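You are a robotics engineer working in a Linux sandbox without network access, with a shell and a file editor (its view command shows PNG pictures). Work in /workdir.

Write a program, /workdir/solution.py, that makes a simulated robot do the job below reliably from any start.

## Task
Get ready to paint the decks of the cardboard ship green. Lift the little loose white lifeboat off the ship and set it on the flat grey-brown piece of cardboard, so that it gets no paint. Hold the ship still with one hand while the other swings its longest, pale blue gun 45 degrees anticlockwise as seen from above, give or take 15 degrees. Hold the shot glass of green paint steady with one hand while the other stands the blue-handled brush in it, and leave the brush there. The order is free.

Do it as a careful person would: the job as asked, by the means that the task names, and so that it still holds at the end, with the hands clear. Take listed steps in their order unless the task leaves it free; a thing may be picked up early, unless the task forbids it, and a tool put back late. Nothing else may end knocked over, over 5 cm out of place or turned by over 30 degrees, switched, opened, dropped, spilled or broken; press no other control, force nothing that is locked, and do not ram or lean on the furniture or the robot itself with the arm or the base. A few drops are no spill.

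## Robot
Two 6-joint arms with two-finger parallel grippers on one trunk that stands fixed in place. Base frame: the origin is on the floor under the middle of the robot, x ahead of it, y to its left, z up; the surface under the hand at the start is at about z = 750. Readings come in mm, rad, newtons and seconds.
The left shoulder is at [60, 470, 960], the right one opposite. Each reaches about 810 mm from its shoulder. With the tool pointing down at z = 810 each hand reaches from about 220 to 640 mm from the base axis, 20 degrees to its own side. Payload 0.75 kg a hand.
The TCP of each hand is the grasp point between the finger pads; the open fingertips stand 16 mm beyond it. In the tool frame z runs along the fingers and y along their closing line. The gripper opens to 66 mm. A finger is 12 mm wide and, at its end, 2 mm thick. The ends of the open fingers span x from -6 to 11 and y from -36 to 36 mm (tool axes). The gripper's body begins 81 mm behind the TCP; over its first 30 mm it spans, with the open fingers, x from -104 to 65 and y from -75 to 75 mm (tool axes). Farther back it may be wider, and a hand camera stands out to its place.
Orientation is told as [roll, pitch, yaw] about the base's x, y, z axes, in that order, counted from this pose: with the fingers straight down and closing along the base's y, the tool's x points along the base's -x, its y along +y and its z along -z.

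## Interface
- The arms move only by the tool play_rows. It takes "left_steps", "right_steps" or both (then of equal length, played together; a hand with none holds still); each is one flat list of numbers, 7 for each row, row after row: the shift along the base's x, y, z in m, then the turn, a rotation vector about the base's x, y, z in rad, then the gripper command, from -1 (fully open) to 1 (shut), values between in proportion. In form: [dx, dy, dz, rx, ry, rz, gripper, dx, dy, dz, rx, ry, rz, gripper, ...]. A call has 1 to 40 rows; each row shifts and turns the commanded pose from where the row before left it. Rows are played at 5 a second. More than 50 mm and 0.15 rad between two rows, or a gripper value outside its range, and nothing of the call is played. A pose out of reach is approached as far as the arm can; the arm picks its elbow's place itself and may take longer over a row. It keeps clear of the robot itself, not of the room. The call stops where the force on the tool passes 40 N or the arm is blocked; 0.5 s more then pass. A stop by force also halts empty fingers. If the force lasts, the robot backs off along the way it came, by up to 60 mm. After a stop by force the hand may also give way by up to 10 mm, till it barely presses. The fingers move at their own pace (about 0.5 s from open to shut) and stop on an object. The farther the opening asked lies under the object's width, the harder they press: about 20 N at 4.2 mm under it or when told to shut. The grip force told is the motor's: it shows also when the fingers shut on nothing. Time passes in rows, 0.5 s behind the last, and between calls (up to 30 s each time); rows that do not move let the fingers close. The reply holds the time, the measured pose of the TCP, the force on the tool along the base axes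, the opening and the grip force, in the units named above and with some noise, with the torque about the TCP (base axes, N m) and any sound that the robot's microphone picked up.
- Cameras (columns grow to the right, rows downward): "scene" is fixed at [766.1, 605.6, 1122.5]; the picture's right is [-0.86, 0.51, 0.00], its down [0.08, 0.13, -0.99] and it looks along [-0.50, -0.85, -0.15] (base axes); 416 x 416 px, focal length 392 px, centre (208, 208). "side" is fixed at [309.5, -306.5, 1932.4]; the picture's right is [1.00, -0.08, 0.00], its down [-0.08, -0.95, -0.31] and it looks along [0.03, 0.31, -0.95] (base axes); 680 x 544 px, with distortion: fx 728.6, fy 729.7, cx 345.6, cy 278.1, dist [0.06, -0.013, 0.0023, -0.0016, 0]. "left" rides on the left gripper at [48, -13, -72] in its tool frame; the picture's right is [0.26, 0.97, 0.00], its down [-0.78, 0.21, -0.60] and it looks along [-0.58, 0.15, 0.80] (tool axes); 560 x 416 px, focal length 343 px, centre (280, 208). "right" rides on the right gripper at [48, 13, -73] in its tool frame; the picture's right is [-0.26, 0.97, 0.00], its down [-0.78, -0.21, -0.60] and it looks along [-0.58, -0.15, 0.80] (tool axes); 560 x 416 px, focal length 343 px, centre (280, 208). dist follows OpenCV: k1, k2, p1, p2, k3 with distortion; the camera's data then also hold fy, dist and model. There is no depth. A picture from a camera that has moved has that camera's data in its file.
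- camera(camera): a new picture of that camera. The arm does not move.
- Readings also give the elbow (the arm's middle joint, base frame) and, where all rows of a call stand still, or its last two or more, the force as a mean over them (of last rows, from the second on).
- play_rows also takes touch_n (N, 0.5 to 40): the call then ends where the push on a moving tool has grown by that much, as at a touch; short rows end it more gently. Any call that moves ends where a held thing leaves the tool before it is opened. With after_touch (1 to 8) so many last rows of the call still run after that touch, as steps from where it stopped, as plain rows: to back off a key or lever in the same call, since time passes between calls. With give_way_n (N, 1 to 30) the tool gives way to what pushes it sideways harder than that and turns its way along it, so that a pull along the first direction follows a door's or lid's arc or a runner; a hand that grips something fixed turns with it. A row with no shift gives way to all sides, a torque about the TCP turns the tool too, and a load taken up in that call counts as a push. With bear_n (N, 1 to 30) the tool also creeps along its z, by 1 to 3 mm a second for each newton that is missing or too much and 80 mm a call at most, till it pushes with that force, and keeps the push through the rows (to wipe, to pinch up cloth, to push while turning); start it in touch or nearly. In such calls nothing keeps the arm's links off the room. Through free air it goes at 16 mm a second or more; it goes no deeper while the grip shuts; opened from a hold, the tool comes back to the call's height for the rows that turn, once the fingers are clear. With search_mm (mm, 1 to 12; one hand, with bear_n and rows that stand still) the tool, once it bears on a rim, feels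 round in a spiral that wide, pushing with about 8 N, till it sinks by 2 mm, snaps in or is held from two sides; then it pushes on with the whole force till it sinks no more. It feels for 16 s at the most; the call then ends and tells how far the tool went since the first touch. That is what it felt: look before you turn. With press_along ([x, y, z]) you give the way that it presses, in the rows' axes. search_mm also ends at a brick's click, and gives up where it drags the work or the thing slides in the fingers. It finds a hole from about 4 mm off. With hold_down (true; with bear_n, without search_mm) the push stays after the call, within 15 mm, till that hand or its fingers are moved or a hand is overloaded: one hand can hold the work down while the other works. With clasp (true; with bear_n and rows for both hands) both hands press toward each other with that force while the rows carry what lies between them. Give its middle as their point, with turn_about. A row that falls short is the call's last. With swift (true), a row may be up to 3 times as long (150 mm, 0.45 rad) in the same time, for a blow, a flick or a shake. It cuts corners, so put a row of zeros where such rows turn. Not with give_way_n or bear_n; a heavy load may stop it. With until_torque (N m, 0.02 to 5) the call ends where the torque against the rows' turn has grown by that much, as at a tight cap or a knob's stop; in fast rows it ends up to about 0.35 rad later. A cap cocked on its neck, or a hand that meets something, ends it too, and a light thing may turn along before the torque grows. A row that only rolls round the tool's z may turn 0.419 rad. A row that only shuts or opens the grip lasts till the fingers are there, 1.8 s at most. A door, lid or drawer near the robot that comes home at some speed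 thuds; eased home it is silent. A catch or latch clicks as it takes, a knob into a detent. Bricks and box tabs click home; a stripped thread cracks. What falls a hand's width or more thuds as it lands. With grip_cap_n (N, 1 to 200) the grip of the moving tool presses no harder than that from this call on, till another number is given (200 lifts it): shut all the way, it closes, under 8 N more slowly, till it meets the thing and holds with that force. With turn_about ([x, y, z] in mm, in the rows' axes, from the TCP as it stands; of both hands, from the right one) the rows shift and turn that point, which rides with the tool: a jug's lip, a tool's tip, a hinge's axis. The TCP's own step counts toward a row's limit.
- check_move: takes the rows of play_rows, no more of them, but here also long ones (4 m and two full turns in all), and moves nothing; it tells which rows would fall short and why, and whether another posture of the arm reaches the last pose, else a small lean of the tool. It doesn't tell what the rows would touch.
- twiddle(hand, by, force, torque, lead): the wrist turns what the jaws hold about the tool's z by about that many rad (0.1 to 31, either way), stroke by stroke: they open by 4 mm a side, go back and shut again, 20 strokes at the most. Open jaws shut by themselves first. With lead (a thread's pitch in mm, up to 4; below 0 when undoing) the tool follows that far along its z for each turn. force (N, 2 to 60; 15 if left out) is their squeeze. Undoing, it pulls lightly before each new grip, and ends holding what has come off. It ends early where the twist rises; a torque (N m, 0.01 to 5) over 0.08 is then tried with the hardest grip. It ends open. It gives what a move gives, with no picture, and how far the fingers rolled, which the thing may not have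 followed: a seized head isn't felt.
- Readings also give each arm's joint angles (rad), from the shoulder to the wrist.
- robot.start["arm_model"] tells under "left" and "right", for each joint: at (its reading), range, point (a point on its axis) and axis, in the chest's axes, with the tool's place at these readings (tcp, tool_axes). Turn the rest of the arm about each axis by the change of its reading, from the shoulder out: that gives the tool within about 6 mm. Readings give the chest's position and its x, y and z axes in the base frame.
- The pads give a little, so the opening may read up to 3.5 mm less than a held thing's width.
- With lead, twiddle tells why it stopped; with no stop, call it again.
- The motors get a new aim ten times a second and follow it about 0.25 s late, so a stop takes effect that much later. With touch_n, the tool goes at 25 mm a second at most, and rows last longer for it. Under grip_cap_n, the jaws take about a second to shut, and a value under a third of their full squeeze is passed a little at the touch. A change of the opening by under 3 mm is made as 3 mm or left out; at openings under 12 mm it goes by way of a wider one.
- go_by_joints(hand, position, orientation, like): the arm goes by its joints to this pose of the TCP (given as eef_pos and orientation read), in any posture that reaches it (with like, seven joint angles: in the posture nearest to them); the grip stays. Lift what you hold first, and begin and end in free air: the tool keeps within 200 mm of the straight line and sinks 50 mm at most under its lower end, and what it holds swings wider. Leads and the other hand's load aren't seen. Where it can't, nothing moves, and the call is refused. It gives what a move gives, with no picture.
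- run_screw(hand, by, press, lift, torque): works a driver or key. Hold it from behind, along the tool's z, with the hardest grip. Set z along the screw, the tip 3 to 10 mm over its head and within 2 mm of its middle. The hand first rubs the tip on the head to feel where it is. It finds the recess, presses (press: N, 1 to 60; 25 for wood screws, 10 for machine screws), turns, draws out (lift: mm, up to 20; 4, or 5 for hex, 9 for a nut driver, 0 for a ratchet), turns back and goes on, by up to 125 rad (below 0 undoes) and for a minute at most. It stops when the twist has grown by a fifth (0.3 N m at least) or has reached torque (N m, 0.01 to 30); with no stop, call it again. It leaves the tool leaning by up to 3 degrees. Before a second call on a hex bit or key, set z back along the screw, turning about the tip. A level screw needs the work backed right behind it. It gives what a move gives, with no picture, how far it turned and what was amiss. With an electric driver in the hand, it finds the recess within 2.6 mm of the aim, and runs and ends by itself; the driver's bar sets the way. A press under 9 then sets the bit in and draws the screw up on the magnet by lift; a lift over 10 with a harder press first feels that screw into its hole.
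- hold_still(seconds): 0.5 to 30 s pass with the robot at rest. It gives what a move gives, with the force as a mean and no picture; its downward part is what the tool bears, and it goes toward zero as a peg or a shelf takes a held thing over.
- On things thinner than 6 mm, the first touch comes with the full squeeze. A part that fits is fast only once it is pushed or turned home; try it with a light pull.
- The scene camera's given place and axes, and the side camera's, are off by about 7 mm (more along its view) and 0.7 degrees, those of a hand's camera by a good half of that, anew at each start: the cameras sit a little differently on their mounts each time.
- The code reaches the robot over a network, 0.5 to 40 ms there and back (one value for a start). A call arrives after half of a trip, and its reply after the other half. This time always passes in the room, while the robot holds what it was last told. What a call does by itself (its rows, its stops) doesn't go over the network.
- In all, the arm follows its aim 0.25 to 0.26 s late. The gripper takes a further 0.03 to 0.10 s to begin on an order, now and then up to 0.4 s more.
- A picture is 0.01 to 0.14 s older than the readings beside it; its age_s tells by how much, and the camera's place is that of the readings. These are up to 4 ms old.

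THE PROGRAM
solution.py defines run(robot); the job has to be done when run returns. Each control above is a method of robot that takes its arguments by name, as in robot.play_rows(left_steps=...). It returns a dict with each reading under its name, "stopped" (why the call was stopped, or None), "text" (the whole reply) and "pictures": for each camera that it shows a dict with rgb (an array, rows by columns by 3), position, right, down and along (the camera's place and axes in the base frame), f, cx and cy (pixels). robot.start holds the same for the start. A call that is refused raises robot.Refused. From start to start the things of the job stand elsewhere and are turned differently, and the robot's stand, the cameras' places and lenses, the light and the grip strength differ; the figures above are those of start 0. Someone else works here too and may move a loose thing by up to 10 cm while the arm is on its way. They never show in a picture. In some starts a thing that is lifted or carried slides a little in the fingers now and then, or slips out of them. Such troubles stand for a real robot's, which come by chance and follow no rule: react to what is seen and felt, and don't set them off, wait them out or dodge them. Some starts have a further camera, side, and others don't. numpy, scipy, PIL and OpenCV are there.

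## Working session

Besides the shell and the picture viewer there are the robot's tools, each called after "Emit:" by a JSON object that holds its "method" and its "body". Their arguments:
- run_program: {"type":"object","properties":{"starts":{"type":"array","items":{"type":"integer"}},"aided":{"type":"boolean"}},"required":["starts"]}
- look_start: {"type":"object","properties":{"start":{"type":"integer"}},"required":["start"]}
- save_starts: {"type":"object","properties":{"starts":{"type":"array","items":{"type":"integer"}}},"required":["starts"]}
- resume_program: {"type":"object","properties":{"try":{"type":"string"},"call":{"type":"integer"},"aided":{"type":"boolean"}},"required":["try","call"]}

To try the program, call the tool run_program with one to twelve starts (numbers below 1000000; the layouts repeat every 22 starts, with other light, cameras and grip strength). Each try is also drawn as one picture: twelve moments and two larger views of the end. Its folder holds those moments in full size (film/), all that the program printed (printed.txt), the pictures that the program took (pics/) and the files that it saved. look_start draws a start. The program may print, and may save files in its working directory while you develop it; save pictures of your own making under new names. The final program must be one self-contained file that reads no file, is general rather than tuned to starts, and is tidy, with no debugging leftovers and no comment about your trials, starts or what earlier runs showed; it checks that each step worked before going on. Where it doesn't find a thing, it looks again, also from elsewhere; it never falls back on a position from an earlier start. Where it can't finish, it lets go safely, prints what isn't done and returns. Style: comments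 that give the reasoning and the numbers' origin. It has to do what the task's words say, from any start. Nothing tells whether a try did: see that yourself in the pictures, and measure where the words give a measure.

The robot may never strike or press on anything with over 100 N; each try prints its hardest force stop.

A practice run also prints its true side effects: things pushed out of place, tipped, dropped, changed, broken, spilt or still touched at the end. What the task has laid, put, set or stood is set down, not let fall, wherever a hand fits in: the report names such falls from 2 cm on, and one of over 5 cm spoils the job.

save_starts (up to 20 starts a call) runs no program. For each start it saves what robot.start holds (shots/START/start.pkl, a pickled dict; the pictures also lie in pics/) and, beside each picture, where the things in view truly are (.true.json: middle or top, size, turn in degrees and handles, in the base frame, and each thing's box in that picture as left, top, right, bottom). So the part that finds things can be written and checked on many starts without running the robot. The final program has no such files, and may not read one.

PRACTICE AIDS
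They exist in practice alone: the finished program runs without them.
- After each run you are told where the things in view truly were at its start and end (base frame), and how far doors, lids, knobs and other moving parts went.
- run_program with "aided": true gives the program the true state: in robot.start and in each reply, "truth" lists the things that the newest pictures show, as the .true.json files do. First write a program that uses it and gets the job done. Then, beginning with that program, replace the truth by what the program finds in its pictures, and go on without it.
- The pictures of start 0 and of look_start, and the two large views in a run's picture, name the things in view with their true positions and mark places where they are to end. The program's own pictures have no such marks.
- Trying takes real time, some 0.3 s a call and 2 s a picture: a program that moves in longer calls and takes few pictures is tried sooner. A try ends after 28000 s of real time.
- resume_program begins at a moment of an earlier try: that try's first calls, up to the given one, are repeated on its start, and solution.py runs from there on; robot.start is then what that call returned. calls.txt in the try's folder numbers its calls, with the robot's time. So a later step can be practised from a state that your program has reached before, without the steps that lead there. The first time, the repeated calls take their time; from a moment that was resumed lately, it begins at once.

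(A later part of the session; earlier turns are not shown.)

```bash
cd /workdir; cat src/e_arm.py src/f_search.py
```

```text
# --------------------------------------------------------------------------------------
# Moving an arm.
# --------------------------------------------------------------------------------------

TRANSIT = 30.0  # clearance on the way: a long move may end 18 mm low before the sag is learnt
BLOCKED = 12.0  # friction leaves a short move at most half this far from its goal


def backed(pose, distance):
    """The pose drawn back along the fingers."""
    return pose.shifted(-distance * pose.R[:, 2])


def between(start, end, step):
    """Poses along a straight move, about step mm apart; a rad counts as 250 mm."""
    distance, angle = start.apart(end)
    count = int(max(distance, 250 * angle) / step) + 1
    return [start.toward(end, (k + 1) / count) for k in range(count)]


class Arm:
    """One arm, moved in true (calibrated) coordinates.

    A joint only follows once its command leads by enough to beat the friction, and sags
    besides. So each command is the wanted angle, plus the lead in the way that the joint is
    going, plus a sag that is learnt from where the joint came to rest before.
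    """
    # Half of each joint's dead band, from slow moves there and back. It changes with the
    # posture; these are its low values, as too much lead makes a joint hunt.
    LEAD = np.array([0.10, 1.05, 0.2, 0.05, 0.15, 0.0]) * DEG

    def __init__(self, robot, hand, calibration, room):
        self.robot, self.hand, self.calibration, self.room = robot, hand, calibration, room
        self.chain = calibration.chains[hand]
        self.side = self.chain.signs[0]  # 1 for the right arm, -1 for the left
        self.other = None
        self.grip = -1.0
        self.cargo = None  # the name of what the hand carries
        self.held = None  # its pose in the tool frame
        self.trail = []  # the postures since it was picked up
        self.bias = np.zeros(3)  # where the last picture showed the tool, less the model's place
        self.sag = np.zeros(6)
        self.read(robot.start)
        self.rebase()

    def read(self, reply):
        # The tool's pose is read more finely than the joints, so they are worked out from it.
        place = np.array(reply[self.hand + "_eef_pos"])
        axes = Rotation.from_euler("xyz", reply[self.hand + "_orientation"]).as_matrix() @ TOOL_DOWN
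        self.reading = self.chain.solve(Pose(place, axes))
        self.gap = reply[self.hand + "_finger_gap"]

    def rebase(self):
        """At the start and after a stop, the command stands where the arm is."""
        self.command = self.chain.pose(self.reading)
        self.going = np.zeros(6)

    @property
    def joints(self):
        return self.reading + self.calibration.offsets(self.hand)

    @property
    def pose(self):
        return self.chain.pose(self.joints).shifted(self.bias)

    def solve(self, pose):
        return self.chain.solve(pose.shifted(-self.bias))

    def posture(self, pose):
        joints = self.solve(pose)
        if self.chain.ease(joints) < -0.1:
            raise Trouble(f"the {self.hand} hand can't reach {np.round(pose.p)}")
        return joints

    def bearing(self, point):
        """The azimuth in which the arm reaches for a point."""
        return azimuth_of(point - self.chain.shoulder)

    def spheres(self, joints, gap=None):
        """Hand, cargo and forearm in this posture."""
        tool, points, _ = self.chain.links(joints)
        own = hand_spheres(self.gap if gap is None else gap)
        if self.cargo:
            own = np.r_[own, moved(LOADS[self.cargo], self.held)]
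        return np.r_[moved(own, tool), rod(points[3], points[2], 45, 6)] + [*self.bias, 0]

    def clearance(self, joints, gap=None, without=()):
        spheres = self.spheres(joints, gap)
        least = self.room.clearance(spheres, without)
        if "other arm" not in without:
            least = min(least, gap_between(spheres, self.other.spheres(self.other.joints)))
        return least

    def leeway(self, poses, gap=None, without=(), margin=0.0):
        """The least room (mm) at these poses, beyond the margin. A joint that is 0.01 rad from
        the end of its range counts like 1 mm."""
        postures = [self.solve(pose) for pose in poses]
        ease = 100 * min(self.chain.ease(joints) for joints in postures)
        if ease < -10:
            return ease
        return min(ease, min(self.clearance(joints, gap, without) for joints in postures) - margin)

    def play(self, commands, **options):
        """Plays commanded poses, a row each unless they are too far apart for that."""
        steps = []
        for a, b in zip([self.command] + commands, commands):
            distance, angle = a.apart(b)
            parts = int(max(distance / 45, angle / 0.14)) + 1  # a row may be 50 mm and 0.15 rad
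            row = np.r_[(b.p - a.p) / 1000, turn_vector(b.R @ a.R.T)] / parts
            steps += parts * [*row.tolist(), self.grip]
        try:
            reply = self.robot.play_rows(**{self.hand + "_steps": steps}, **options)
        except self.robot.Refused as refusal:
            raise Trouble(f"a move of the {self.hand} arm was refused ({refusal})")
        self.command = commands[-1]
        self.read(reply)
        if reply["stopped"] or any("as far as the arm can" in key for key in reply):
            self.rebase()
            raise Trouble(f"the {self.hand} arm was stopped: {reply['stopped'] or 'out of reach'}")

    def follow(self, postures, learn=1.0):
        """Goes through true joint angles, resting every few rows to learn the sag anew. Near a
        goal only a share of the miss is learnt, as the rest may be friction that lets go."""
        for leg in np.array_split(postures, -(-len(postures) // 7)):
            offsets, before, commands = self.calibration.offsets(self.hand), self.joints, []
            for joints in leg:
                # The lead changes sides over the first 0.2 degrees of a move the other way.
                self.going = np.clip(self.going + (joints - before) / (0.1 * DEG), -1, 1)
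                before = joints
                lead = self.going * self.LEAD
                commands.append(self.chain.pose(joints - offsets + self.sag + lead))
            self.trail += list(leg)
            self.play(commands + commands[-1:])
            self.sag = np.clip(self.sag + learn * (leg[-1] - self.joints), -5 * DEG, 5 * DEG)

    def line(self, pose, step=12, learn=1.0):
        """Straight to a pose, at step mm a row."""
        self.follow([self.posture(pose) for pose in between(self.pose, pose, step)], learn)

    def approach(self, pose, start=None):
        """Along the line from start to a pose in ever shorter legs, each making good what the
        last one missed. The joints keep their way, and so their friction: it lands within 2 mm."""
        start = start or self.pose
        for left in (0.6, 0.3, 0.12, 0.0):
            goal = pose.toward(start, left)
            self.line(goal, step=4, learn=0.7)
            if self.miss(goal) > BLOCKED:
                raise Trouble(f"something holds the {self.hand} hand back")
        if self.miss(pose) > 1.5:
            self.line(pose, learn=0.7)

    def relax(self):
        """Takes the lead off, under which the joints would creep on while the hand is to stay."""
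        self.going = np.zeros(6)
        self.follow([self.joints], learn=0)

    def miss(self, pose):
        return np.linalg.norm(self.pose.to_base(TIP) - pose.to_base(TIP))

    def swing(self, start, end):
        """Postures of a move in which all joints turn evenly, the tool at most 28 mm a row."""
        distance, _ = self.chain.pose(start).apart(self.chain.pose(end))
        count = int(max(distance, 250 * np.abs(end - start).max()) / 28) + 1
        return list(np.linspace(start, end, count + 1)[1:])

    def travel(self, pose):
        """To a pose by the joints, which can't lead through a straight wrist. The shoulder is
        raised at either end as far as it takes to pass over everything."""
        start, end = self.joints, self.posture(pose)
        margin = min(TRANSIT, self.clearance(start) - 3, self.clearance(end) - 3)

        def routes():
            for lifts in sorted(itertools.product((0, 0.1, 0.2, 0.35, 0.55), repeat=2), key=sum):
                stops = start, *([start, end] - np.outer(lifts, [0, 1, 0, 0, 0, 0])), end
                yield [self.swing(a, b) for a, b in zip(stops, stops[1:]) if np.any(a != b)]

        def leeway(route):
            return min((min(self.clearance(joints) - margin, 100 * self.chain.ease(joints) + 10)
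                        for leg in route for joints in leg), default=0)

        for leg in best_of(routes(), leeway, f"to bring the {self.hand} hand to {pose.p.round()}"):
            self.follow(leg)

    def park(self):
        """High up at its own side, clear of the table and of the other arm's work."""
        self.travel(Pose(np.array([300, -480 * self.side, 1090]), aim(0, 0)))

    def set_gap(self, gap, **options):
        """Moves the fingers and waits for them: they start up to 0.5 s late and take 0.5 s,
        or 1 s when their force is capped."""
        grip = float(np.clip(1 - 2 * gap / FULL_GAP, -1, 1))
        if grip != self.grip:
            self.grip = grip
            self.play([self.command] * (8 if options else 4), **options)

    def load(self, name):
        """From now on the thing counts as a part of the hand."""
        self.cargo, self.held = name, self.pose.relate(self.room.pop(name))
        self.trail = [self.joints]

    def retrace(self):
        """Back along the way that the cargo came, which is known to be free."""
        here = np.linalg.norm(self.trail - self.joints, axis=1).argmin()
        self.follow(self.trail[here::-1], learn=0.7)

    def unload(self):
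        """Set down or lost, the thing is to be sought where the hand had it last."""
        if self.cargo:
            self.room[self.cargo], self.cargo = self.pose.carry(self.held), None

    def picture(self):
        """A view from where the arm has come to rest."""
        self.read(self.robot.hold_still(seconds=0.5))
        picture = self.robot.camera(camera=self.hand)["pictures"][self.hand]
        return View(self.hand, picture, self.reading, self.gap)


# --------------------------------------------------------------------------------------
# Looking for the things.
# --------------------------------------------------------------------------------------

# Where the right hand looks from at first, mirrored for the left: place, then azimuth, tilt
# and roll in degrees. All are well over the mast, and each joint turns between them.
SURVEY = [((290, -230, 1030), 70, -12, 0), ((330, -190, 1010), 50, 5, -40),
          ((400, -260, 1020), 100, 12, 10), ((330, -50, 1015), 5, 10, 20),
          ((260, -90, 1040), 60, -15, 50), ((350, -340, 1050), 20, -8, -20)]
# The part of the table in front of both arms: its middle and half its size.
FIELD, FIELD_REACH = (430, -60), (290, 340)
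MOVED = (120, 120)  # someone may move a thing by 10 cm
# The point of each thing to look at, and from how far all that is needed of it is in the picture.
SIGHTS = {"ship": ((-70, 0, 70), 170), "tower": ((-70, 0, 70), 170), "gun": (barrel(45), 150),
          "lifeboat": ((0, 0, 0), 140), "panel": ((0, 0, 0), 170), "brush": ((60, 0, 0), 190),
          "glass": ((0, 0, 25), 150)}


def every(step, whole=360):
    """Headings in steps of so many degrees."""
    return np.arange(0, whole, step) * DEG


class Eyes:
    """Keeps the room up to date. Each finder takes views, a centre and a reach, and gives the
    thing's pose or None. The least fits lie about midway between those of the thing in a poor
    view and those of the best other spot on the table."""

    def __init__(self, arms, calibration, room):
        self.arms, self.calibration, self.room = arms, calibration, room
        self.last = None  # the newest view
        self.finders = {"ship": self.ship, "tower": self.tower, "gun": self.gun,
                        "lifeboat": self.lifeboat, "panel": self.panel,
                        "brush": self.brush, "glass": self.glass}

    def on_table(self, place):
        return np.array([place[0], place[1], self.calibration.table])

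    def ship(self, views, centre, reach):
        near, near_fit = self.room.get("ship"), 0
        if near:
            # Seen end on, it fits nearly as well a few mm ahead or astern; the toll keeps it put.
            near, near_fit = SHIP_EDGES.fit(views, near, (6, 6, 0), 3 * DEG, 2, toll=0.02)
        if near_fit < 0.55:
            reach = np.add(reach, 150)  # the centre may be that of a part at either end
            pose, rough = SHIP_COLOURS.spot(views, self.on_table(centre), reach, every(4), 4)
            pose, fit = SHIP_EDGES.fit(views, pose, (12, 12, 0), 5 * DEG, 3)
            if rough > 0.6 and fit > max(0.42, near_fit + 0.15):
                return pose
        return near if near_fit > 0.3 else None

    def tower(self, views, centre, reach):
        """From close astern it hides the rest. Its pose is the ship's, shifted sideways to fit."""
        pose, fit = TOWER_EDGES.fit(views, self.room["ship"], (0, 6, 0), 0, 1)
        return pose if fit > 0.6 else self.note("ship", views)

    def gun(self, views, centre, reach):
        # From ahead, few of the ship's edges show; a barrel that fits vouches for its last place.
        ship = self.ship(views, centre, reach) or self.room.get("ship")
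        if ship:
            pivot = Pose(ship.to_base(GUN_PIVOT), ship.R)
            pose, _ = BARREL.fit(views, pivot, (0, 0, 0), 100 * DEG, 2)
            pose, fit = BARREL.fit(views, pose, (0, 3, 0), 0, 1)
            if fit > 0.3:
                self.room["ship"] = ship
                return pose

    def boat_places(self, views, centre, reach):
        """Where the lifeboat may lie: on the aft deck, on the panel, or fallen on the table.
        With each place come the views in which it would be 50 pixels long or more."""
        def near(pose):
            return [view for view in views
                    if view.sees(pose.p) and np.linalg.norm(view.camera.p - pose.p) < 300]

        if near(self.room["ship"].carry(AFT_DECK)) and self.note("ship", views):
            deck = self.room["ship"].carry(AFT_DECK)
            yield near(deck), deck, (36, 20, 0)
        if "panel" in self.room:
            yield near(self.room["panel"]), self.room["panel"].shifted(PANEL * UP), (66, 40, 0)
        spot, _ = BOAT_COLOURS.spot(views, self.on_table(centre), reach, every(10, 180), 2)
        yield near(spot), spot, (6, 6, 0)

    def lifeboat(self, views, centre, reach):
        for near, middle, extent in self.boat_places(views, centre, reach):
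            pose, rough = BOAT_HULL.fit(near, middle, extent, np.pi, 2)
            ways = (pose.carry(standing(0, 0, 0, yaw)) for yaw in (0, np.pi))  # its ends are alike
            pose, fit = max((BOAT_EDGES.fit(near, way, (5, 4, 0), 12 * DEG, 1) for way in ways),
                            key=lambda found: found[1])
            # Only its top is white, so this also tells that it lies upright.
            top = pose.to_base(BOAT_WHITE)
            white = [sample(view.shade("white"), view.pixels(top)) > 0.5 for view in near]
            if (rough + fit) / 2 > 0.53 and np.mean(white) > 0.5:
                return pose

    def panel(self, views, centre, reach):
        pose, fit = PANEL_COLOURS.spot(views, self.on_table(centre), reach, every(5, 180), 3)
        if "panel" in self.room:
            # A view of only a part fits many places; the last one stands unless it fits worse.
            last = self.room["panel"]
            near, near_fit = PANEL_COLOURS.spot(views, last.p, (5, 5), [heading(last)], 3)
            if near_fit > fit - 0.05:
                pose, fit = near, near_fit
        return pose if fit > 0.22 else None

    def brush(self, views, centre, reach):
        last = self.room.get("brush")
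        if last and last.p[2] > self.calibration.table + 20:  # once lifted, it may be in the glass
            glass = standing(*self.room["glass"].p, heading(last) + np.pi)
            pose, fit = LEANING_HANDLE.fit(views, glass, (6, 6, 0), np.pi, 2, toll=0.001)
            if fit > 0.5:
                return pose.carry(LEANING)
        pose, _ = BRUSH_COLOURS.spot(views, self.on_table(centre), reach, every(2), 2)
        pose, fit = BRUSH_RODS.fit(views, pose.shifted(BRUSH_AXIS * UP), (6, 4, 0), 2 * DEG, 1)
        # Unless the bristles are seen, the handle alone may be taken the wrong way round.
        if fit > 0.35 and BRISTLES.fit(views, pose)[1] > 0.3:
            return pose

    def glass(self, views, centre, reach):
        pose, rough = GLASS_COLOURS.spot(views, self.on_table(centre), reach, [0], 2)
        pose, fit = GLASS_EDGES.fit(views, pose, (8, 8, 0), 0, 1)
        return pose if rough > 0.3 and fit > 0.4 else None

    def brush_turn(self, arm):
        """The angle by which the brush has turned between the right hand's pads, to 3 degrees.
        The camera sits 13 mm beside their middle plane, so the handle's line in its picture
        tells it."""
        view, mount = self.look(arm), self.calibration.mount(arm.hand)
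        rows = np.arange(3, 115)  # these show the handle behind the fingertips
        blue = (view.shade("blue")[rows] > 0.5).astype(np.uint8)
        _, blots = cv2.connectedComponents(blue)
        handle = blots == 1 + np.bincount(blots.ravel(), minlength=2)[1:].argmax()
        if handle.any(1).mean() < 0.9:
            raise Trouble("the brush's handle is not seen between the fingers")
        rows, handle = rows[handle.any(1)], handle[handle.any(1)]
        # The edge away from the camera tells the most. The colour's border there shifts with the
        # light; the straight line of steepest change near it does not.
        nudges = np.array(list(itertools.product(np.arange(-6, 6.1, 0.2), repeat=2)))
        lines = np.polyval(np.polyfit(rows, handle.argmax(1), 1), rows)
        lines = lines + np.linspace(*nudges.T, len(rows), axis=1)
        slope = np.linalg.norm(cv2.Sobel(blur(view.rgb.astype(np.float32), 0.7), -1, 1, 0), axis=2)
        edge = lines[sample(slope, np.dstack(np.broadcast_arrays(lines, rows))).sum(1).argmax()]
        rays = np.c_[(np.c_[edge, rows][[0, -1]] - view.centre) / view.focal, [1, 1]] @ mount.R.T
        back, front = arm.held.to_own(mount.p - rays * mount.p[1] / rays[:, 1:2])
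        return azimuth_of(front - back) + 4.8 * DEG  # the handle's taper takes that much off

    def brush_shift(self, arm):
        """How far the brush lies off its place in the hand, as the other hand's camera sees it."""
        view, brush = self.look(arm.other), arm.pose.carry(arm.held)
        along, ferrule = brush.R[:, 0], brush.to_base(FERRULE)
        across = unit(np.cross(view.camera.p - ferrule, along))
        frame = Pose(ferrule, np.c_[along, across, np.cross(along, across)])
        found, fit = HANDLE_END.fit([view], frame, (18, 12, 0), 15 * DEG, 1.5, toll=0.005)
        if fit < 0.27:
            raise Trouble("the brush is not seen to enter the glass")
        return (found.p - ferrule) @ arm.pose.R

    def tour(self, arm, round_):
        """Brings the hand to each of the survey's viewpoints; each round has other ones."""
        for (x, y, z), azimuth, tilt, roll in SURVEY:
            place = np.array([x, arm.side * (y + 10) - 10, z + 15 * round_])
            angles = np.array([arm.side * (azimuth - 12 * round_), tilt, arm.side * roll])
            arm.travel(Pose(place, aim(*angles * DEG)))
            yield

    def survey(self):
        """Calibrates both arms and finds what stands on the table."""
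        views, names = [], ("ship", "gun", "panel", "brush", "glass")
        for round_ in range(3):
            for arm in self.arms:
                arm.other.park()
                views += [arm.picture() for _ in self.tour(arm, round_)]
            self.arms[-1].park()
            self.calibration.start(views)
            self.room["table"] = standing(0, 0, self.calibration.table, 0)
            # A good calibration leaves the fingertips about 1 mm in doubt.
            sound = all(self.calibration.uncertainty(arm.hand, arm.joints) < 3 for arm in self.arms)
            if sound and all([self.note(name, views, FIELD, FIELD_REACH) for name in names]):
                return
        if not sound or "ship" not in self.room:
            raise Trouble("the cameras don't show the table and the ship well enough")

    def note(self, name, views, centre=None, reach=MOVED):
        """Seeks a thing in these views, near its last place unless told otherwise."""
        pose = self.finders[name](views, self.room[name].p if centre is None else centre, reach)
        if pose:
            self.room[name] = pose
        return pose

    def look(self, arm):
        """A view from where the hand is. It also tells more exactly where that is."""
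        view = self.last = arm.picture()
        self.calibration.add(view)
        arm.bias = self.calibration.tool_in(view).p - arm.chain.pose(arm.joints).p
        return view

    def look_at(self, arm, point, distance=150, aside=0.0):
        """A view of a point this far ahead of the fingers, in the free part of the picture."""
        ahead = np.array([-0.35, 0, 1]) * distance
        azimuths = arm.bearing(point) + arm.side * (aside + np.array([0, 20, -20, 40])) * DEG
        poses = (pose_with(ahead, point, aim(azimuth, tilt * DEG))
                 for azimuth in azimuths for tilt in (20, 35, 5, 45))
        arm.travel(best_of(poses, lambda pose: arm.leeway([pose], margin=TRANSIT), "to look from"))
        return self.look(arm)

    def search(self, name, arm):
        """Looks round a thing's last place from several sides, and then over the whole field."""
        views = []
        if name in self.room:
            point, distance = SIGHTS[name]
            for farther, aside in ((1, 15), (1.4, -15), (1.2, 50)):
                view = self.look_at(arm, self.room[name].to_base(point), farther * distance, aside)
                views.append(view)
                if self.note(name, [view]):
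                    return self.room[name]
                if len(views) > 1 and self.note(name, views, reach=(250, 250)):
                    return self.room[name]
        views += [self.look(arm) for _ in self.tour(arm, 0)]
        if not self.note(name, views, FIELD, FIELD_REACH):
            raise Trouble(f"the {name} is not to be seen")
        return self.room[name]
```

```bash
cd /workdir; cat src/g_job.py; cat dev/hooks.py dev/r1.py dev/lib.py dev/x3.py dev/ed.py
```

```text
# --------------------------------------------------------------------------------------
# The job. Wherever several poses are listed, the first one with room for the hand is taken.
# --------------------------------------------------------------------------------------

STANDOFF = 35.0  # the last look is from this far: near, but the fingers are still clear
# Grip forces (N): enough to hold but not to dent cardboard, and the full squeeze.
GENTLE, FIRM = 10.0, 200.0
# What the fingers read when they hold each thing: its width (16, 22, 7 and 42 mm), less up to
# 3.5 mm that the pads give.
WIDTHS = {"lifeboat": (8, 20), "ship": (16, 28), "brush": (3, 10), "glass": (35, 45)}


def low_grasp(point, axes, height):
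    """The pose whose fingertips are centred over a point, their low corners this far above it."""
    pose = pose_with(TIP, point, axes)
    corners = pose.to_base(FINGER_OUTLINE[1:3])
    return pose.shifted((point[2] + height - corners[:, 2].min()) * UP)


def straight_in(pose):
    """A way in along the fingers: where the hand takes its last look, and where it ends."""
    return backed(pose, STANDOFF), pose


def stands(brush):
    """Whether the brush was found, and with its bristles down."""
    return brush is not None and brush.R[2, 0] < -0.5


def worked(action, *arguments):
    try:
        action(*arguments)
    except Trouble as trouble:
        print("Trouble:", trouble)
        return False
    return True


class Job:
    """The right hand carries things and holds the ship, whose stern lies on its side; the left
    hand swings the gun and holds the glass."""

    def __init__(self, robot):
        calibration = Calibration({hand: Chain(robot.start, hand) for hand in ("right", "left")})
        self.room = Room(table=standing(0, 0, TABLE, 0), stand=standing(0, 0, TABLE, 0))
        self.arms = self.right, self.left = [Arm(robot, hand, calibration, self.room)
                                             for hand in calibration.chains]
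        self.right.other, self.left.other = self.left, self.right
        self.eyes = Eyes(self.arms, calibration, self.room)
        self.gun_goal = None

    def close_in(self, arm, name, plan, gap):
        """Brings the fingers round a thing, on the way in that plan gives for where it is. The
        thing may have been moved meanwhile, so the hand looks again from close by."""
        for _ in range(5):
            lookout, pose = plan()
            arm.set_gap(FULL_GAP)
            arm.travel(backed(lookout, STANDOFF))
            arm.line(lookout, step=6)
            seen = self.eyes.note(name, [self.eyes.look(arm)])
            if seen:
                start, end = plan()
                distance, angle = end.apart(pose)
                if distance < 8 and angle < 8 * DEG:  # so much can be made good on the way in
                    arm.set_gap(gap)
                    arm.approach(end, start)
                    return
            arm.line(backed(lookout, STANDOFF))
            if not seen:
                self.eyes.search(name, arm)
        raise Trouble(f"the {name} is never where it was seen before")

    def room_for(self, arm, way, gap, without=()):
        """The leeway of close_in on this way in. Farther out the hand is less exact."""
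        lookout, pose = way
        return min(arm.leeway([pose, pose.toward(lookout, 0.5)], gap, without),
                   arm.leeway([lookout], FULL_GAP, without, 5),
                   arm.leeway([backed(lookout, STANDOFF)], FULL_GAP, without, 15))

    def shut_on(self, arm, name, force):
        arm.relax()
        arm.set_gap(0, grip_cap_n=force)
        self.check_hold(arm, name)

    def check_hold(self, arm, name):
        if not WIDTHS[name][0] < arm.gap < WIDTHS[name][1]:
            raise Trouble(f"the {arm.hand} fingers are {arm.gap:.0f} mm apart, not on the {name}")

    def release(self, arm, gap):
        arm.set_gap(gap)
        arm.unload()
        arm.line(backed(arm.pose, 2 * STANDOFF), step=6)

    # ---- The lifeboat ----

    BOAT_GAP = 28.0  # 6 mm to spare on each side, and narrow enough to fit beside the ship's rail
    BOAT_LIFT = 17.0  # over the rail (6 mm), with 10 mm for the arm's sag

    def boat_grasp(self):
        """Across the boat, the fingers leaning toward the bow so that the hand clears the mast.
        They end 2 mm over the deck: a push there would tip the ship on its feet."""
        arm, boat = self.right, self.room["lifeboat"]
        along = heading(boat)
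        along += np.pi * (np.cos(along - arm.bearing(boat.p) - 30 * DEG) < 0)
        poses = (low_grasp(boat.p + shift * level(along), aim(along + flip, tilt * DEG), 2)
                 for flip in (0, np.pi) for shift in (0, -6, 6, -12, 12)
                 for tilt in (25, 35, 15, 45, 0))
        return best_of(map(straight_in, poses), lambda way: self.room_for(arm, way, self.BOAT_GAP),
                       "to grasp the lifeboat")

    def boat_place(self):
        """The hand's pose with the boat on the panel, as near its middle as there is room for."""
        arm, panel, tool = self.right, self.room["panel"], self.right.pose
        swing = arm.bearing(panel.p) - arm.bearing(tool.p)
        spots = sorted(itertools.product((0, 20, -20, 35, -35), (0, 12, -12)), key=np.linalg.norm)
        poses = (pose_with(arm.held.p, panel.to_base([x, y, PANEL + 1]),
                           about_z(swing + more * DEG) @ tool.R)
                 for x, y in spots for more in (0, -15, 15, -30, 30, -45, 45))

        def leeway(pose):
            in_and_out = [pose.shifted(20 * UP), pose, backed(pose, 2 * STANDOFF)]
            return arm.leeway(in_and_out, self.BOAT_GAP, ["table"], 12)

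        return best_of(poses, leeway, "to set the lifeboat down")

    def lift_boat(self):
        """Clear of what it lies on; first astern, if it lies under the small guns."""
        arm, grasp, astern = self.right, self.right.pose, -self.room["ship"].R[:, 0]

        def leeway(shift):
            return arm.leeway([grasp.shifted(shift * astern + self.BOAT_LIFT * UP)], margin=6)

        shift = best_of(range(0, 41, 10), leeway, "to lift the lifeboat")
        if shift:
            arm.line(grasp.shifted(shift * astern + 4 * UP), step=4)
        arm.line(grasp.shifted(shift * astern + self.BOAT_LIFT * UP), step=4)

    def carry_low(self, arm, end):
        """Sideways off the ship, then down and on close over the table, round what is in the way:
        whatever happens, the boat has not far to fall."""
        start = arm.pose
        onward, margin = azimuth_of(end.p - start.p), min(12, arm.clearance(arm.joints) - 1)

        def routes():
            for rise, distance, veer in itertools.product(
                    (0, 60), (0, 90, 130, 180), (0, 30, -30, 60, -60, 90)):
                out = start.shifted(distance * level(onward + veer * DEG))
                down = out.shifted((end.p[2] + rise - out.p[2]) * UP)
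                yield [start, out, down, end.shifted(rise * UP), end]

        def leeway(route):
            poses = [pose for a, b in zip(route, route[1:]) for pose in between(a, b, 20)]
            return arm.leeway(poses, margin=margin)

        route = best_of(routes(), leeway, "to carry the lifeboat")
        for a, b in zip(route, route[1:]):
            if max(a.apart(b)) > 0.01:
                arm.line(b, step=14)

    def boat_is_on_panel(self):
        boat = self.eyes.search("lifeboat", self.right)
        on_deck = boat.p[2] > self.room["table"].p[2] + DECK / 2
        if on_deck or not self.eyes.note("panel", [self.eyes.last]):
            return False
        ends = self.room["panel"].to_own(boat.to_base([(-22, 0, 0), (22, 0, 0)]))
        return (np.abs(ends[:, :2]) < [67, 37]).all()  # 8 mm inside the panel's edges

    def move_lifeboat(self):
        arm = self.right
        if "panel" not in self.room:
            self.eyes.search("panel", arm)
        if self.boat_is_on_panel():
            return
        self.close_in(arm, "lifeboat", self.boat_grasp, self.BOAT_GAP)
        self.shut_on(arm, "lifeboat", GENTLE)
        arm.load("lifeboat")
        place = self.boat_place()
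        self.lift_boat()
        self.carry_low(arm, place.shifted(20 * UP))
        self.check_hold(arm, "lifeboat")
        arm.approach(place)
        self.release(arm, self.BOAT_GAP)
        arm.set_gap(FULL_GAP)
        if not self.boat_is_on_panel():
            raise Trouble("the lifeboat is not seen to lie within the cardboard's edges")

    # ---- The gun ----

    TOWER_GAP = 44.0  # the tower is 22 mm wide
    BARREL_GAPS = 26.0, 13.0  # to go round the barrel, and to push it without squeezing it

    def gun_angle(self):
        return wrap(heading(self.room["gun"]) - heading(self.room["ship"]))

    def tower_grasp(self):
        """From astern round the tower, between the bridge (105 mm up) and the platform (147)."""
        arm, tower = self.right, self.room["tower"]
        poses = (pose_with(np.array([2, 0, 5]), tower.to_base([-11, 1.5, 125]),
                           aim(heading(tower) - skew * DEG, tilt * DEG))
                 for skew in (0, 4, 8) for tilt in (65, 60, 70))
        return best_of(map(straight_in, poses), lambda way: self.room_for(arm, way, self.TOWER_GAP),
                       "to hold the ship")

    def straddle(self, angle, axes):
        """The pose with the barrel, were it turned on by an angle, 10 mm deep between the fingers
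        and 20 mm from its muzzle. Only the axes' roll changes, to keep the fingers along it."""
        gun, ahead = self.room["gun"].carry(standing(0, 0, 0, angle)), axes[:, 2]
        across = unit(np.cross(gun.R @ (barrel(1) - barrel(0)), ahead))
        across *= np.sign(across @ axes[:, 1])
        rolled = np.c_[np.cross(across, ahead), across, ahead]
        return pose_with(TIP - [0, 0, 10], gun.to_base(barrel(55)), rolled)

    def push_barrel(self):
        """The fingers lead the barrel round its arc loosely, so they can't strain its pivot."""
        arm, (wide, narrow) = self.left, self.BARREL_GAPS
        angle = self.gun_goal - self.gun_angle()
        facing = heading(self.room["gun"]) + angle / 2 + np.pi

        def leeway(axes):
            ways = (straight_in(self.straddle(share * angle, axes)) for share in (0, 0.5, 1))
            return min(self.room_for(arm, way, wide, ["gun"]) for way in ways)

        axes = best_of((aim(facing + more * DEG, tilt * DEG) for more in (0, 10, 20, 30, 40)
                        for tilt in (35, 45, 52)), leeway, "to swing the gun")
        self.close_in(arm, "gun", lambda: straight_in(self.straddle(0, axes)), wide)
        arm.set_gap(narrow)
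        angle = self.gun_goal - self.gun_angle()
        play = np.sign(angle) * 3 * DEG  # the barrel lags by that much between the fingers
        arc = [self.straddle(part, axes) for part in np.linspace(0, angle + play, 14)[1:]]
        try:
            arm.follow([arm.posture(pose) for pose in arc], learn=0.7)
        finally:
            self.room["gun"] = self.room["gun"].carry(standing(0, 0, 0, angle))
        self.release(arm, wide)
        arm.set_gap(FULL_GAP)

    def swing_gun(self):
        if self.gun_goal is None:
            if "gun" not in self.room:
                self.eyes.search("gun", self.left)
            self.gun_goal = self.gun_angle() + 45 * DEG
        self.room["tower"] = self.eyes.search("ship", self.right)
        self.close_in(self.right, "tower", self.tower_grasp, self.TOWER_GAP)
        self.shut_on(self.right, "ship", GENTLE)
        for _ in range(3):
            self.push_barrel()
            self.eyes.search("gun", self.left)
            off = abs(self.gun_goal - self.gun_angle())
            if off < 7 * DEG:  # half of what is allowed
                self.release(self.right, self.TOWER_GAP)
                return
        raise Trouble(f"the gun is still {off / DEG:.0f} degrees off")

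    # ---- The brush ----

    BRUSH_GAP = 30.0  # 11 mm to spare on each side
    BRUSH_FREE = 44.0  # wide enough to leave the leaning brush without touching it

    def brush_grasp(self):
        """Like a pen, near its balance point: the fingers lean toward the bristles. They end just
        over the table, so as to reach below the round handle's middle."""
        arm, brush = self.right, self.room["brush"]

        def leeway(way):
            return self.room_for(arm, way, self.BRUSH_GAP, ["brush"])

        points = (brush.to_base([along, 0, -BRUSH_AXIS]) for along in (10, -10, 30, -35, 45, -60))
        poses = (low_grasp(point, aim(heading(brush), tilt * DEG), 0.8)
                 for point in points for tilt in (25, 32, 18, 10, 0))
        return best_of(map(straight_in, poses), leeway, "to grasp the brush")

    def glass_grasp(self, azimuth, tilt):
        """From the side, so that the mouth stays free. The last look is a steeper one: from the
        rim's own height there is no telling how far away the glass is."""
        middle = self.room["glass"].to_base([0, 0, 34])
        return (pose_with(np.array([-5, 0, 55]), middle, aim(azimuth, 32 * DEG)),
                pose_with(np.array([3, 0, 4]), middle, aim(azimuth, tilt)))

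    def dip_poses(self, spin, toward):
        """The right hand's poses with the brush over the glass (50 mm high), upright in it, and
        leaning nearly as it will rest, its tip just over the glass's thick bottom."""
        upright = np.c_[-UP, np.cross(level(spin), -UP), level(spin)]
        held, poses = self.right.held, []
        for back, height, lean in ((0, 72, 0), (0, 30, 0), (6, 10, 26 * DEG)):
            axes = turn(lean * np.cross(UP, level(toward))) @ upright @ held.R.T
            tip = self.room["glass"].p - back * level(toward) + height * UP
            poses.append(pose_with(held.to_base(BRUSH_TIP), tip, axes))
        return poses

    def dip_plan(self):
        """Directions for both hands that leave them the most room. The brush is to lean along
        the fingers' closing line, so that it follows a finger onto the rim as they open."""
        right, left, glass = self.right, self.left, self.room["glass"]
        apart = ["glass", "table", "other arm"]
        holds = []
        for more, tilt in itertools.product(range(-60, 61, 15), (64, 56)):
            direction = left.bearing(glass.p) + more * DEG, tilt * DEG
            lookout, pose = self.glass_grasp(*direction)
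            in_and_out = [lookout, lookout.toward(pose, 0.5), pose, backed(pose, 2 * STANDOFF)]
            spare = left.leeway(in_and_out, FULL_GAP, apart)
            if spare > 0:
                holds.append((spare, direction, left.spheres(left.solve(pose), FULL_GAP)))
        best, most = None, 0
        for spin, side in itertools.product(every(10), (0, np.pi)):
            poses = self.dip_poses(spin, spin + side)
            spare = right.leeway(poses + [backed(poses[-1], 2 * STANDOFF)], self.BRUSH_FREE, apart)
            if spare > most:
                spheres = np.concatenate([right.spheres(right.solve(pose), self.BRUSH_FREE)
                                          for pose in poses])
                # The brush's tip itself is meant to come between the left hand's fingers.
                spheres = spheres[np.linalg.norm(spheres[:, :3] - glass.p, axis=1) > 100]
                for hold_spare, direction, hold in holds:
                    least = min(spare, hold_spare, gap_between(spheres, hold))
                    if least > most:
                        best, most = ((spin, spin + side), direction), least
        if best is None:
            raise Trouble("there is no room to stand the brush in the glass")
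        return best

    def pick_up_brush(self):
        arm = self.right
        self.close_in(arm, "brush", self.brush_grasp, self.BRUSH_GAP)
        self.shut_on(arm, "brush", FIRM)
        arm.load("brush")
        # The pads have drawn it into their middle plane. It is round, so its z may as well be
        # their closing line.
        along, across = unit(arm.held.R[:, 0] * [1, 0, 1]), [0, 1, 0]
        arm.held = Pose(arm.held.p * [1, 0, 1], np.c_[along, np.cross(across, along), across])
        arm.line(arm.pose.shifted(60 * UP), step=6)
        self.check_hold(arm, "brush")

    def hold_glass(self, direction):
        arm = self.left
        self.close_in(arm, "glass", lambda: self.glass_grasp(*direction), FULL_GAP)
        self.shut_on(arm, "glass", GENTLE)
        # The fingers have drawn the glass midway between them.
        glass, across = self.room["glass"], arm.pose.R[:, 1] * [1, 1, 0]
        self.room["glass"] = glass.shifted(across * (across @ (arm.pose.p - glass.p)))

    def insert_brush(self, dip):
        """Leans the brush in the glass. It may have slid on the way: the hand's own camera shows
        a turn, and the other hand's shows how deep it is."""
        arm = self.right
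        arm.travel(self.dip_poses(*dip)[0].shifted(30 * UP))
        self.check_hold(arm, "brush")
        angle = self.eyes.brush_turn(arm)
        if abs(angle) > 5 * DEG:  # less may be an error of measurement, and still hits the mouth
            pads = arm.held.to_own(TIP) * [1, 0, 0]
            arm.held = arm.held.carry(pose_with(pads, pads, about_z(angle)))
        over, inside, _ = self.dip_poses(*dip)
        arm.line(over, step=6)
        arm.approach(inside, over)
        arm.held = arm.held.shifted(self.eyes.brush_shift(arm))
        arm.approach(self.dip_poses(*dip)[-1])

    def stand_brush(self):
        right, left = self.right, self.left
        left.park()
        if "glass" not in self.room:
            self.eyes.search("glass", right)
        if stands(self.eyes.search("brush", right)):
            return
        self.pick_up_brush()
        dip, direction = self.dip_plan()
        self.hold_glass(direction)
        self.insert_brush(dip)
        for gap in (14, 20, 27, 35):  # by steps, so that it sinks against the rim without a knock
            right.set_gap(gap)
        self.release(right, self.BRUSH_FREE)
        right.set_gap(FULL_GAP)
        self.release(left, FULL_GAP)
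        if not stands(self.eyes.note("brush", [self.eyes.look(arm) for arm in self.arms])):
            raise Trouble("the brush is not seen to stand in the glass")

    # ---- All of it ----

    def let_go(self, arm):
        """After trouble: lays back what the hand still carries, opens it and withdraws it."""
        if arm.cargo and arm.gap > WIDTHS[arm.cargo][0]:
            arm.retrace()
        arm.unload()
        if arm.grip > -1 or arm.clearance(arm.joints) < 10:
            self.release(arm, min(arm.gap + 20, FULL_GAP))
        arm.set_gap(FULL_GAP)

    def attempt(self, step, times):
        """Whether the step worked at one of so many goes."""
        for _ in range(times):
            if worked(step):
                return True
            for arm in self.arms:
                if not worked(self.let_go, arm):  # the cargo may slip out on its way back
                    worked(self.let_go, arm)
        return False

    def work(self):
        """Returns what is not done. The lifeboat goes first, as it lies where the hand holds the
        ship from; the brush comes last, as it then stands high and is easily knocked."""
        steps = {"the lifeboat is not on the cardboard": self.move_lifeboat,
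                 "the gun is not swung by 45 degrees": self.swing_gun,
                 "the brush does not stand in the glass": self.stand_brush}
        if self.attempt(self.eyes.survey, 2):
            # The boat is too small to be seen from the survey's height; its search begins here.
            self.room["lifeboat"] = self.room["ship"].carry(AFT_DECK)
            steps = {what: step for what, step in steps.items() if not self.attempt(step, 4)}
        for arm in self.arms:
            self.attempt(arm.park, 2)
        return list(steps)


def run(robot):
    undone = Job(robot).work()
    print("Not done: " + "; ".join(undone) + "." if undone else "All steps are done and checked.")


# ---- dev hooks ----
import pickle, time, traceback
LOG = []; TRACE = []; OUT = open('dev.txt', 'w')
import builtins
def print(*a, **k):
    builtins.print(*a, **k, file=OUT); OUT.flush()
    if not str(a[0]).startswith(' '): builtins.print(*a, **k)
def install(robot):
    np.set_printoptions(precision=1, suppress=True, linewidth=200)
    pic = Arm.picture
    def picture(self):
        v = pic(self)
        LOG.append(dict(tag='s' if not self.calibration.mounts else str(len(LOG)), hand=v.hand, pic=dict(rgb=v.rgb, f=v.focal, cx=280., cy=208., position=v.told.p, right=v.told.R[:, 0], down=v.told.R[:, 1], along=v.told.R[:, 2]), joints=v.joints, gap=v.gap, room={k: tuple(p) for k, p in self.room.items()}))
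        return v
    Arm.picture = picture
    rd = Arm.read
    def read(self, reply):
        rd(self, reply)
        TRACE.append(dict(n=len(LOG), t=reply['time'], hand=self.hand, reading=self.reading, gap=self.gap, stopped=reply.get('stopped'), load=self.cargo, sag=getattr(self, 'sag', None), sound=[(k, reply[k]) for k in reply if 'sound' in k], truth={t['name']: t for t in reply.get('truth', []) if t['name'] in ('lifeboat', 'flat paint brush', 'shot glass of paint', 'cardboard test panel', 'cardboard ship')}))
    Arm.read = read
    FITS = []
    for cls, name in ((Lines, 'fit'), (Colours, 'spot')):
        def wrapit(f, name):
            def g(self, *a, **k):
                r = f(self, *a, **k); FITS.append(f'{name[0]}{r[1]:.2f}'); return r
            return g
        setattr(cls, name, wrapit(getattr(cls, name), name))
    note = Eyes.note
    def note2(self, name, views, *a, **k):
        old = self.room.get(name)
        r = note(self, name, views, *a, **k)
        if len(views) < 6 or not r: print(f' {len(LOG)-1}:{name}', *FITS, 'NONE' if not r else (r.p.round() if not old else f'd{old.to_own(r.p)[:2]} {wrap(heading(r)-heading(old))/DEG:.0f}'))
        FITS.clear()
        return r
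    Eyes.note = note2
    for nm in ('brush_turn', 'brush_shift'):
        def wr(f, nm):
            def g(self, *a):
                r = f(self, *a); print(f' {len(LOG)-1}:{nm}', *FITS, r if r is None or nm != 'brush_turn' else round(r / DEG, 1)); FITS.clear(); return r
            return g
        setattr(Eyes, nm, wr(getattr(Eyes, nm), nm))
    ms = Arm.miss
    def miss(self, pose):
        r = ms(self, pose); FITS2.append(round(float(r), 1)); return r
    Arm.miss = miss; FITS2 = []
    app = Arm.approach
    def app2(self, pose, *a, **k):
        app(self, pose, *a, **k); print(' approach', self.hand, self.pose.to_base(TIP) - pose.to_base(TIP), 'bias', self.bias, 'legs', *FITS2); FITS2.clear()
    Arm.approach = app2
    ch = Job.check_hold
    def ch2(self, arm, name):
        print(' hold', name, arm.gap); ch(self, arm, name)
    Job.check_hold = ch2
def dump(robot):
    st = {k: v for k, v in robot.start.items() if k != 'pictures'}
    pickle.dump(dict(log=LOG, start=st, trace=TRACE), open('log.pkl', 'wb'))
real_run = run
def run(robot):
    install(robot)
    try: real_run(robot)
    except Exception: print(traceback.format_exc()[-900:])
    finally: dump(robot)
import os; os.environ['OMP_NUM_THREADS']='1'
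import glob,pickle,sys
sys.path.insert(0,'/workdir/dev')
from mont import mont
import __main__
for f in sorted(glob.glob('/workdir/src/*.py')):
    exec(compile(open(f).read(),f,'exec'),globals())
np.set_printoptions(precision=2,suppress=True,linewidth=200)
def loadcal(run,redo=False):
    d=f'/workdir/runs/{run}'
    D=pickle.load(open(d+'/log.pkl','rb'))
    cal=Calibration({h:Chain(D['start'],h) for h in ('right','left')})
    V=[]
    for e in D['log']:
        v=View(e['hand'],e['pic'],e['joints'],e['gap']); v.tag=e['tag']; v.truth=e.get('truth'); V.append(v)
    if os.path.exists(d+'/cal.pkl') and not redo:
        c=pickle.load(open(d+'/cal.pkl','rb'))
        cal.errors,cal.table,cal.wood=c['errors'],c['table'],c['wood']; cal.mounts={h:Pose(*m) for h,m in c['mounts'].items()}
        for v,s in zip(V,c['slack']): v.slack=s; v.wood=cal.wood[v.hand]; v.mask_fingers(cal.mount(v.hand)); cal.place(v)
    else:
        cal.start([v for v in V if v.tag=='s'])
        for v in V:
            if v.tag!='s': cal.add(v)
        for v in V: cal.place(v)
        pickle.dump(dict(wood=cal.wood,errors=cal.errors,table=cal.table,mounts={h:tuple(m) for h,m in cal.mounts.items()},slack=[v.slack for v in V]),open(d+'/cal.pkl','wb'))
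    return cal,V,D
def bgr(v): return v.rgb[:,:,::-1].copy()
RUNS=['007_start3','007_start4']+[f'011_start{s}' for s in (0,1,2,5,6,7,8,9,10,11)]
R14=[f'014_start{s}' for s in (0,1,2,4,7,10)]+[f'015_start{s}' for s in (3,5,6,8,9,11,12,13,14,15,16,17)]
R16=[f'016_start{s}' for s in (9,13,17,18,19,20,21,22,23,24,25,26)]
R17=[f'017_start{s}' for s in range(27,39)]
R18=[f'018_start{s}' for s in range(39,51)]
from lib import *
cal,V,D=loadcal('022_start75'); L=D['log']
ims=[]
for k in (12,13,14,15,16):
    v=V[k]; im=bgr(v)
    room=L[k+1]['room']; sh=Pose(*room['ship'])
    for u in v.pixels(sh.to_base(SHIP_EDGES.points)): cv2.circle(im,tuple(int(x) for x in u.round().clip(-999,999)),1,(0,255,255),-1)
    b=Pose(*room['lifeboat'])
    cv2.polylines(im,[v.pixels(b.to_base(BOAT_TOP)).round().astype(np.int32)],True,(0,0,255),1)
    print(k,sh.p,heading(sh)/DEG,b.p,sh.to_own(b.p),heading(b)/DEG,v.camera.p)
    ims.append(im)
ims.append(ims[0]*0)
cv2.imwrite('../view/a.png',np.vstack([np.hstack(ims[:3]),np.hstack(ims[3:])]))
def sub(f,a,b):
    s=open(f).read(); assert s.count(a)==1,(f,a,s.count(a)); open(f,'w').write(s.replace(a,b))
def between(f,a,b,new):
    s=open(f).read(); i=s.index(a); j=s.index(b,i) if b else len(s); open(f,'w').write(s[:i]+new+s[j:])
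GE,B,C,R,A,F,G=('/workdir/src/'+n+'.py' for n in ('a_geometry','b_views','c_things','d_room','e_arm','f_search','g_job'))
```

```bash
cd /workdir; cat runs/022_start75/dev.txt | head -50; cd dev; python x3.py
```

```text
 12:ship f0.70 d[-0.3  0.3] 0
 12:lifeboat f0.73 f0.61 f0.50 d[-1.7 -0.2] 5
 13:ship f0.56 d[-1.  0.] -0
 13:lifeboat f0.90 f0.79 f0.71 d[ 24.8 -10.7] -1
 14:lifeboat f0.00 f0.00 f0.00 s0.72 f0.43 f0.42 f0.40 NONE
 15:ship f0.67 d[0.2 0.5] 0
 15:lifeboat f0.70 f0.64 f0.81 d[ 1.9 -0. ] -0
 16:lifeboat f0.00 f0.00 f0.00 s0.68 f0.61 f0.59 f0.59 d[ 87.  -37.1] 170
Trouble: there is no room to grasp the lifeboat
Trouble: there is no room to look from
Trouble: there is no room to look from
Trouble: there is no room to look from
 17:ship f0.63 d[ 0.2 -0.3] -0
 18:tower f0.74 d[0. 0.] 0
 approach right [ 0.4  0.2 -0.3] bias [0. 0. 0.] legs 0.8 1.8 0.7 0.5 0.5
 hold ship 22.1
 19:gun f0.33 s0.36 f0.20 f0.84 f0.85 d[-0.8 -0.9] -1
 approach left [-0.5  0.5  0.4] bias [-0.2 -0.1 -0.2] legs 0.5 0.9 1.0 0.8 0.8
 20:gun f0.58 f0.74 f0.74 d[0.2 0.2] -1
 21:brush s0.55 f0.67 f0.85 d[1.  0.4] 0
 22:brush s0.53 f0.66 f0.79 d[ 0.7 -0.5] 0
 approach right [-0.1 -0.9 -0.5] bias [ 0.5 -0.5 -0.5] legs 1.3 1.9 1.7 1.0 1.0
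 hold brush 6.3
 hold brush 6.3
 23:glass s0.60 f0.78 d[1.2 1. ] 0
 approach left [ 0.1  0.  -1.1] bias [ 0.  -0.  -0.2] legs 2.0 2.9 1.3 1.1 1.1
 hold glass 38.9
 hold brush 6.3
 24:brush_turn 0.3
 approach right [ 1.3 -0.1  0.4] bias [0. 0. 0.] legs 1.5 1.3 1.9 2.5 2.5
 25:brush_shift f0.43 [-3.9  0.7  1.6]
 approach right [1.  0.4 1. ] bias [0. 0. 0.] legs 0.4 1.9 2.0 1.4 1.4
 27:brush f0.73 d[ 7.2 -1.3] 3
Not done: the lifeboat is not on the cardboard.
12 [588.58  27.75 749.49] 83.41957610764264 [ 571.43 -124.75  799.49] [-153.46   -0.44   50.  ] 88.86849385410112 [ 461.57 -232.52  957.71]
13 [588.46  26.75 749.49] 83.2905930204521 [ 582.66 -100.18  799.49] [-126.75   -9.07   50.  ] 87.81968359191552 [ 560.92 -205.28  889.86]
14 [588.46  26.75 749.49] 83.2905930204521 [ 582.66 -100.18  799.49] [-126.75   -9.07   50.  ] 87.81968359191552 [ 570.23 -180.16  892.34]
15 [588.    27.06 749.49] 83.41957610764264 [582.78 -98.27 799.49] [-125.11   -9.18   50.  ] 87.73288911696943 [ 479.13 -212.86  962.36]
16 [588.    27.06 749.49] 83.41957610764264 [623.31 -12.77 749.24] [-35.52 -39.65  -0.25] -101.81163622858537 [ 571.15 -178.2   894.28]
```

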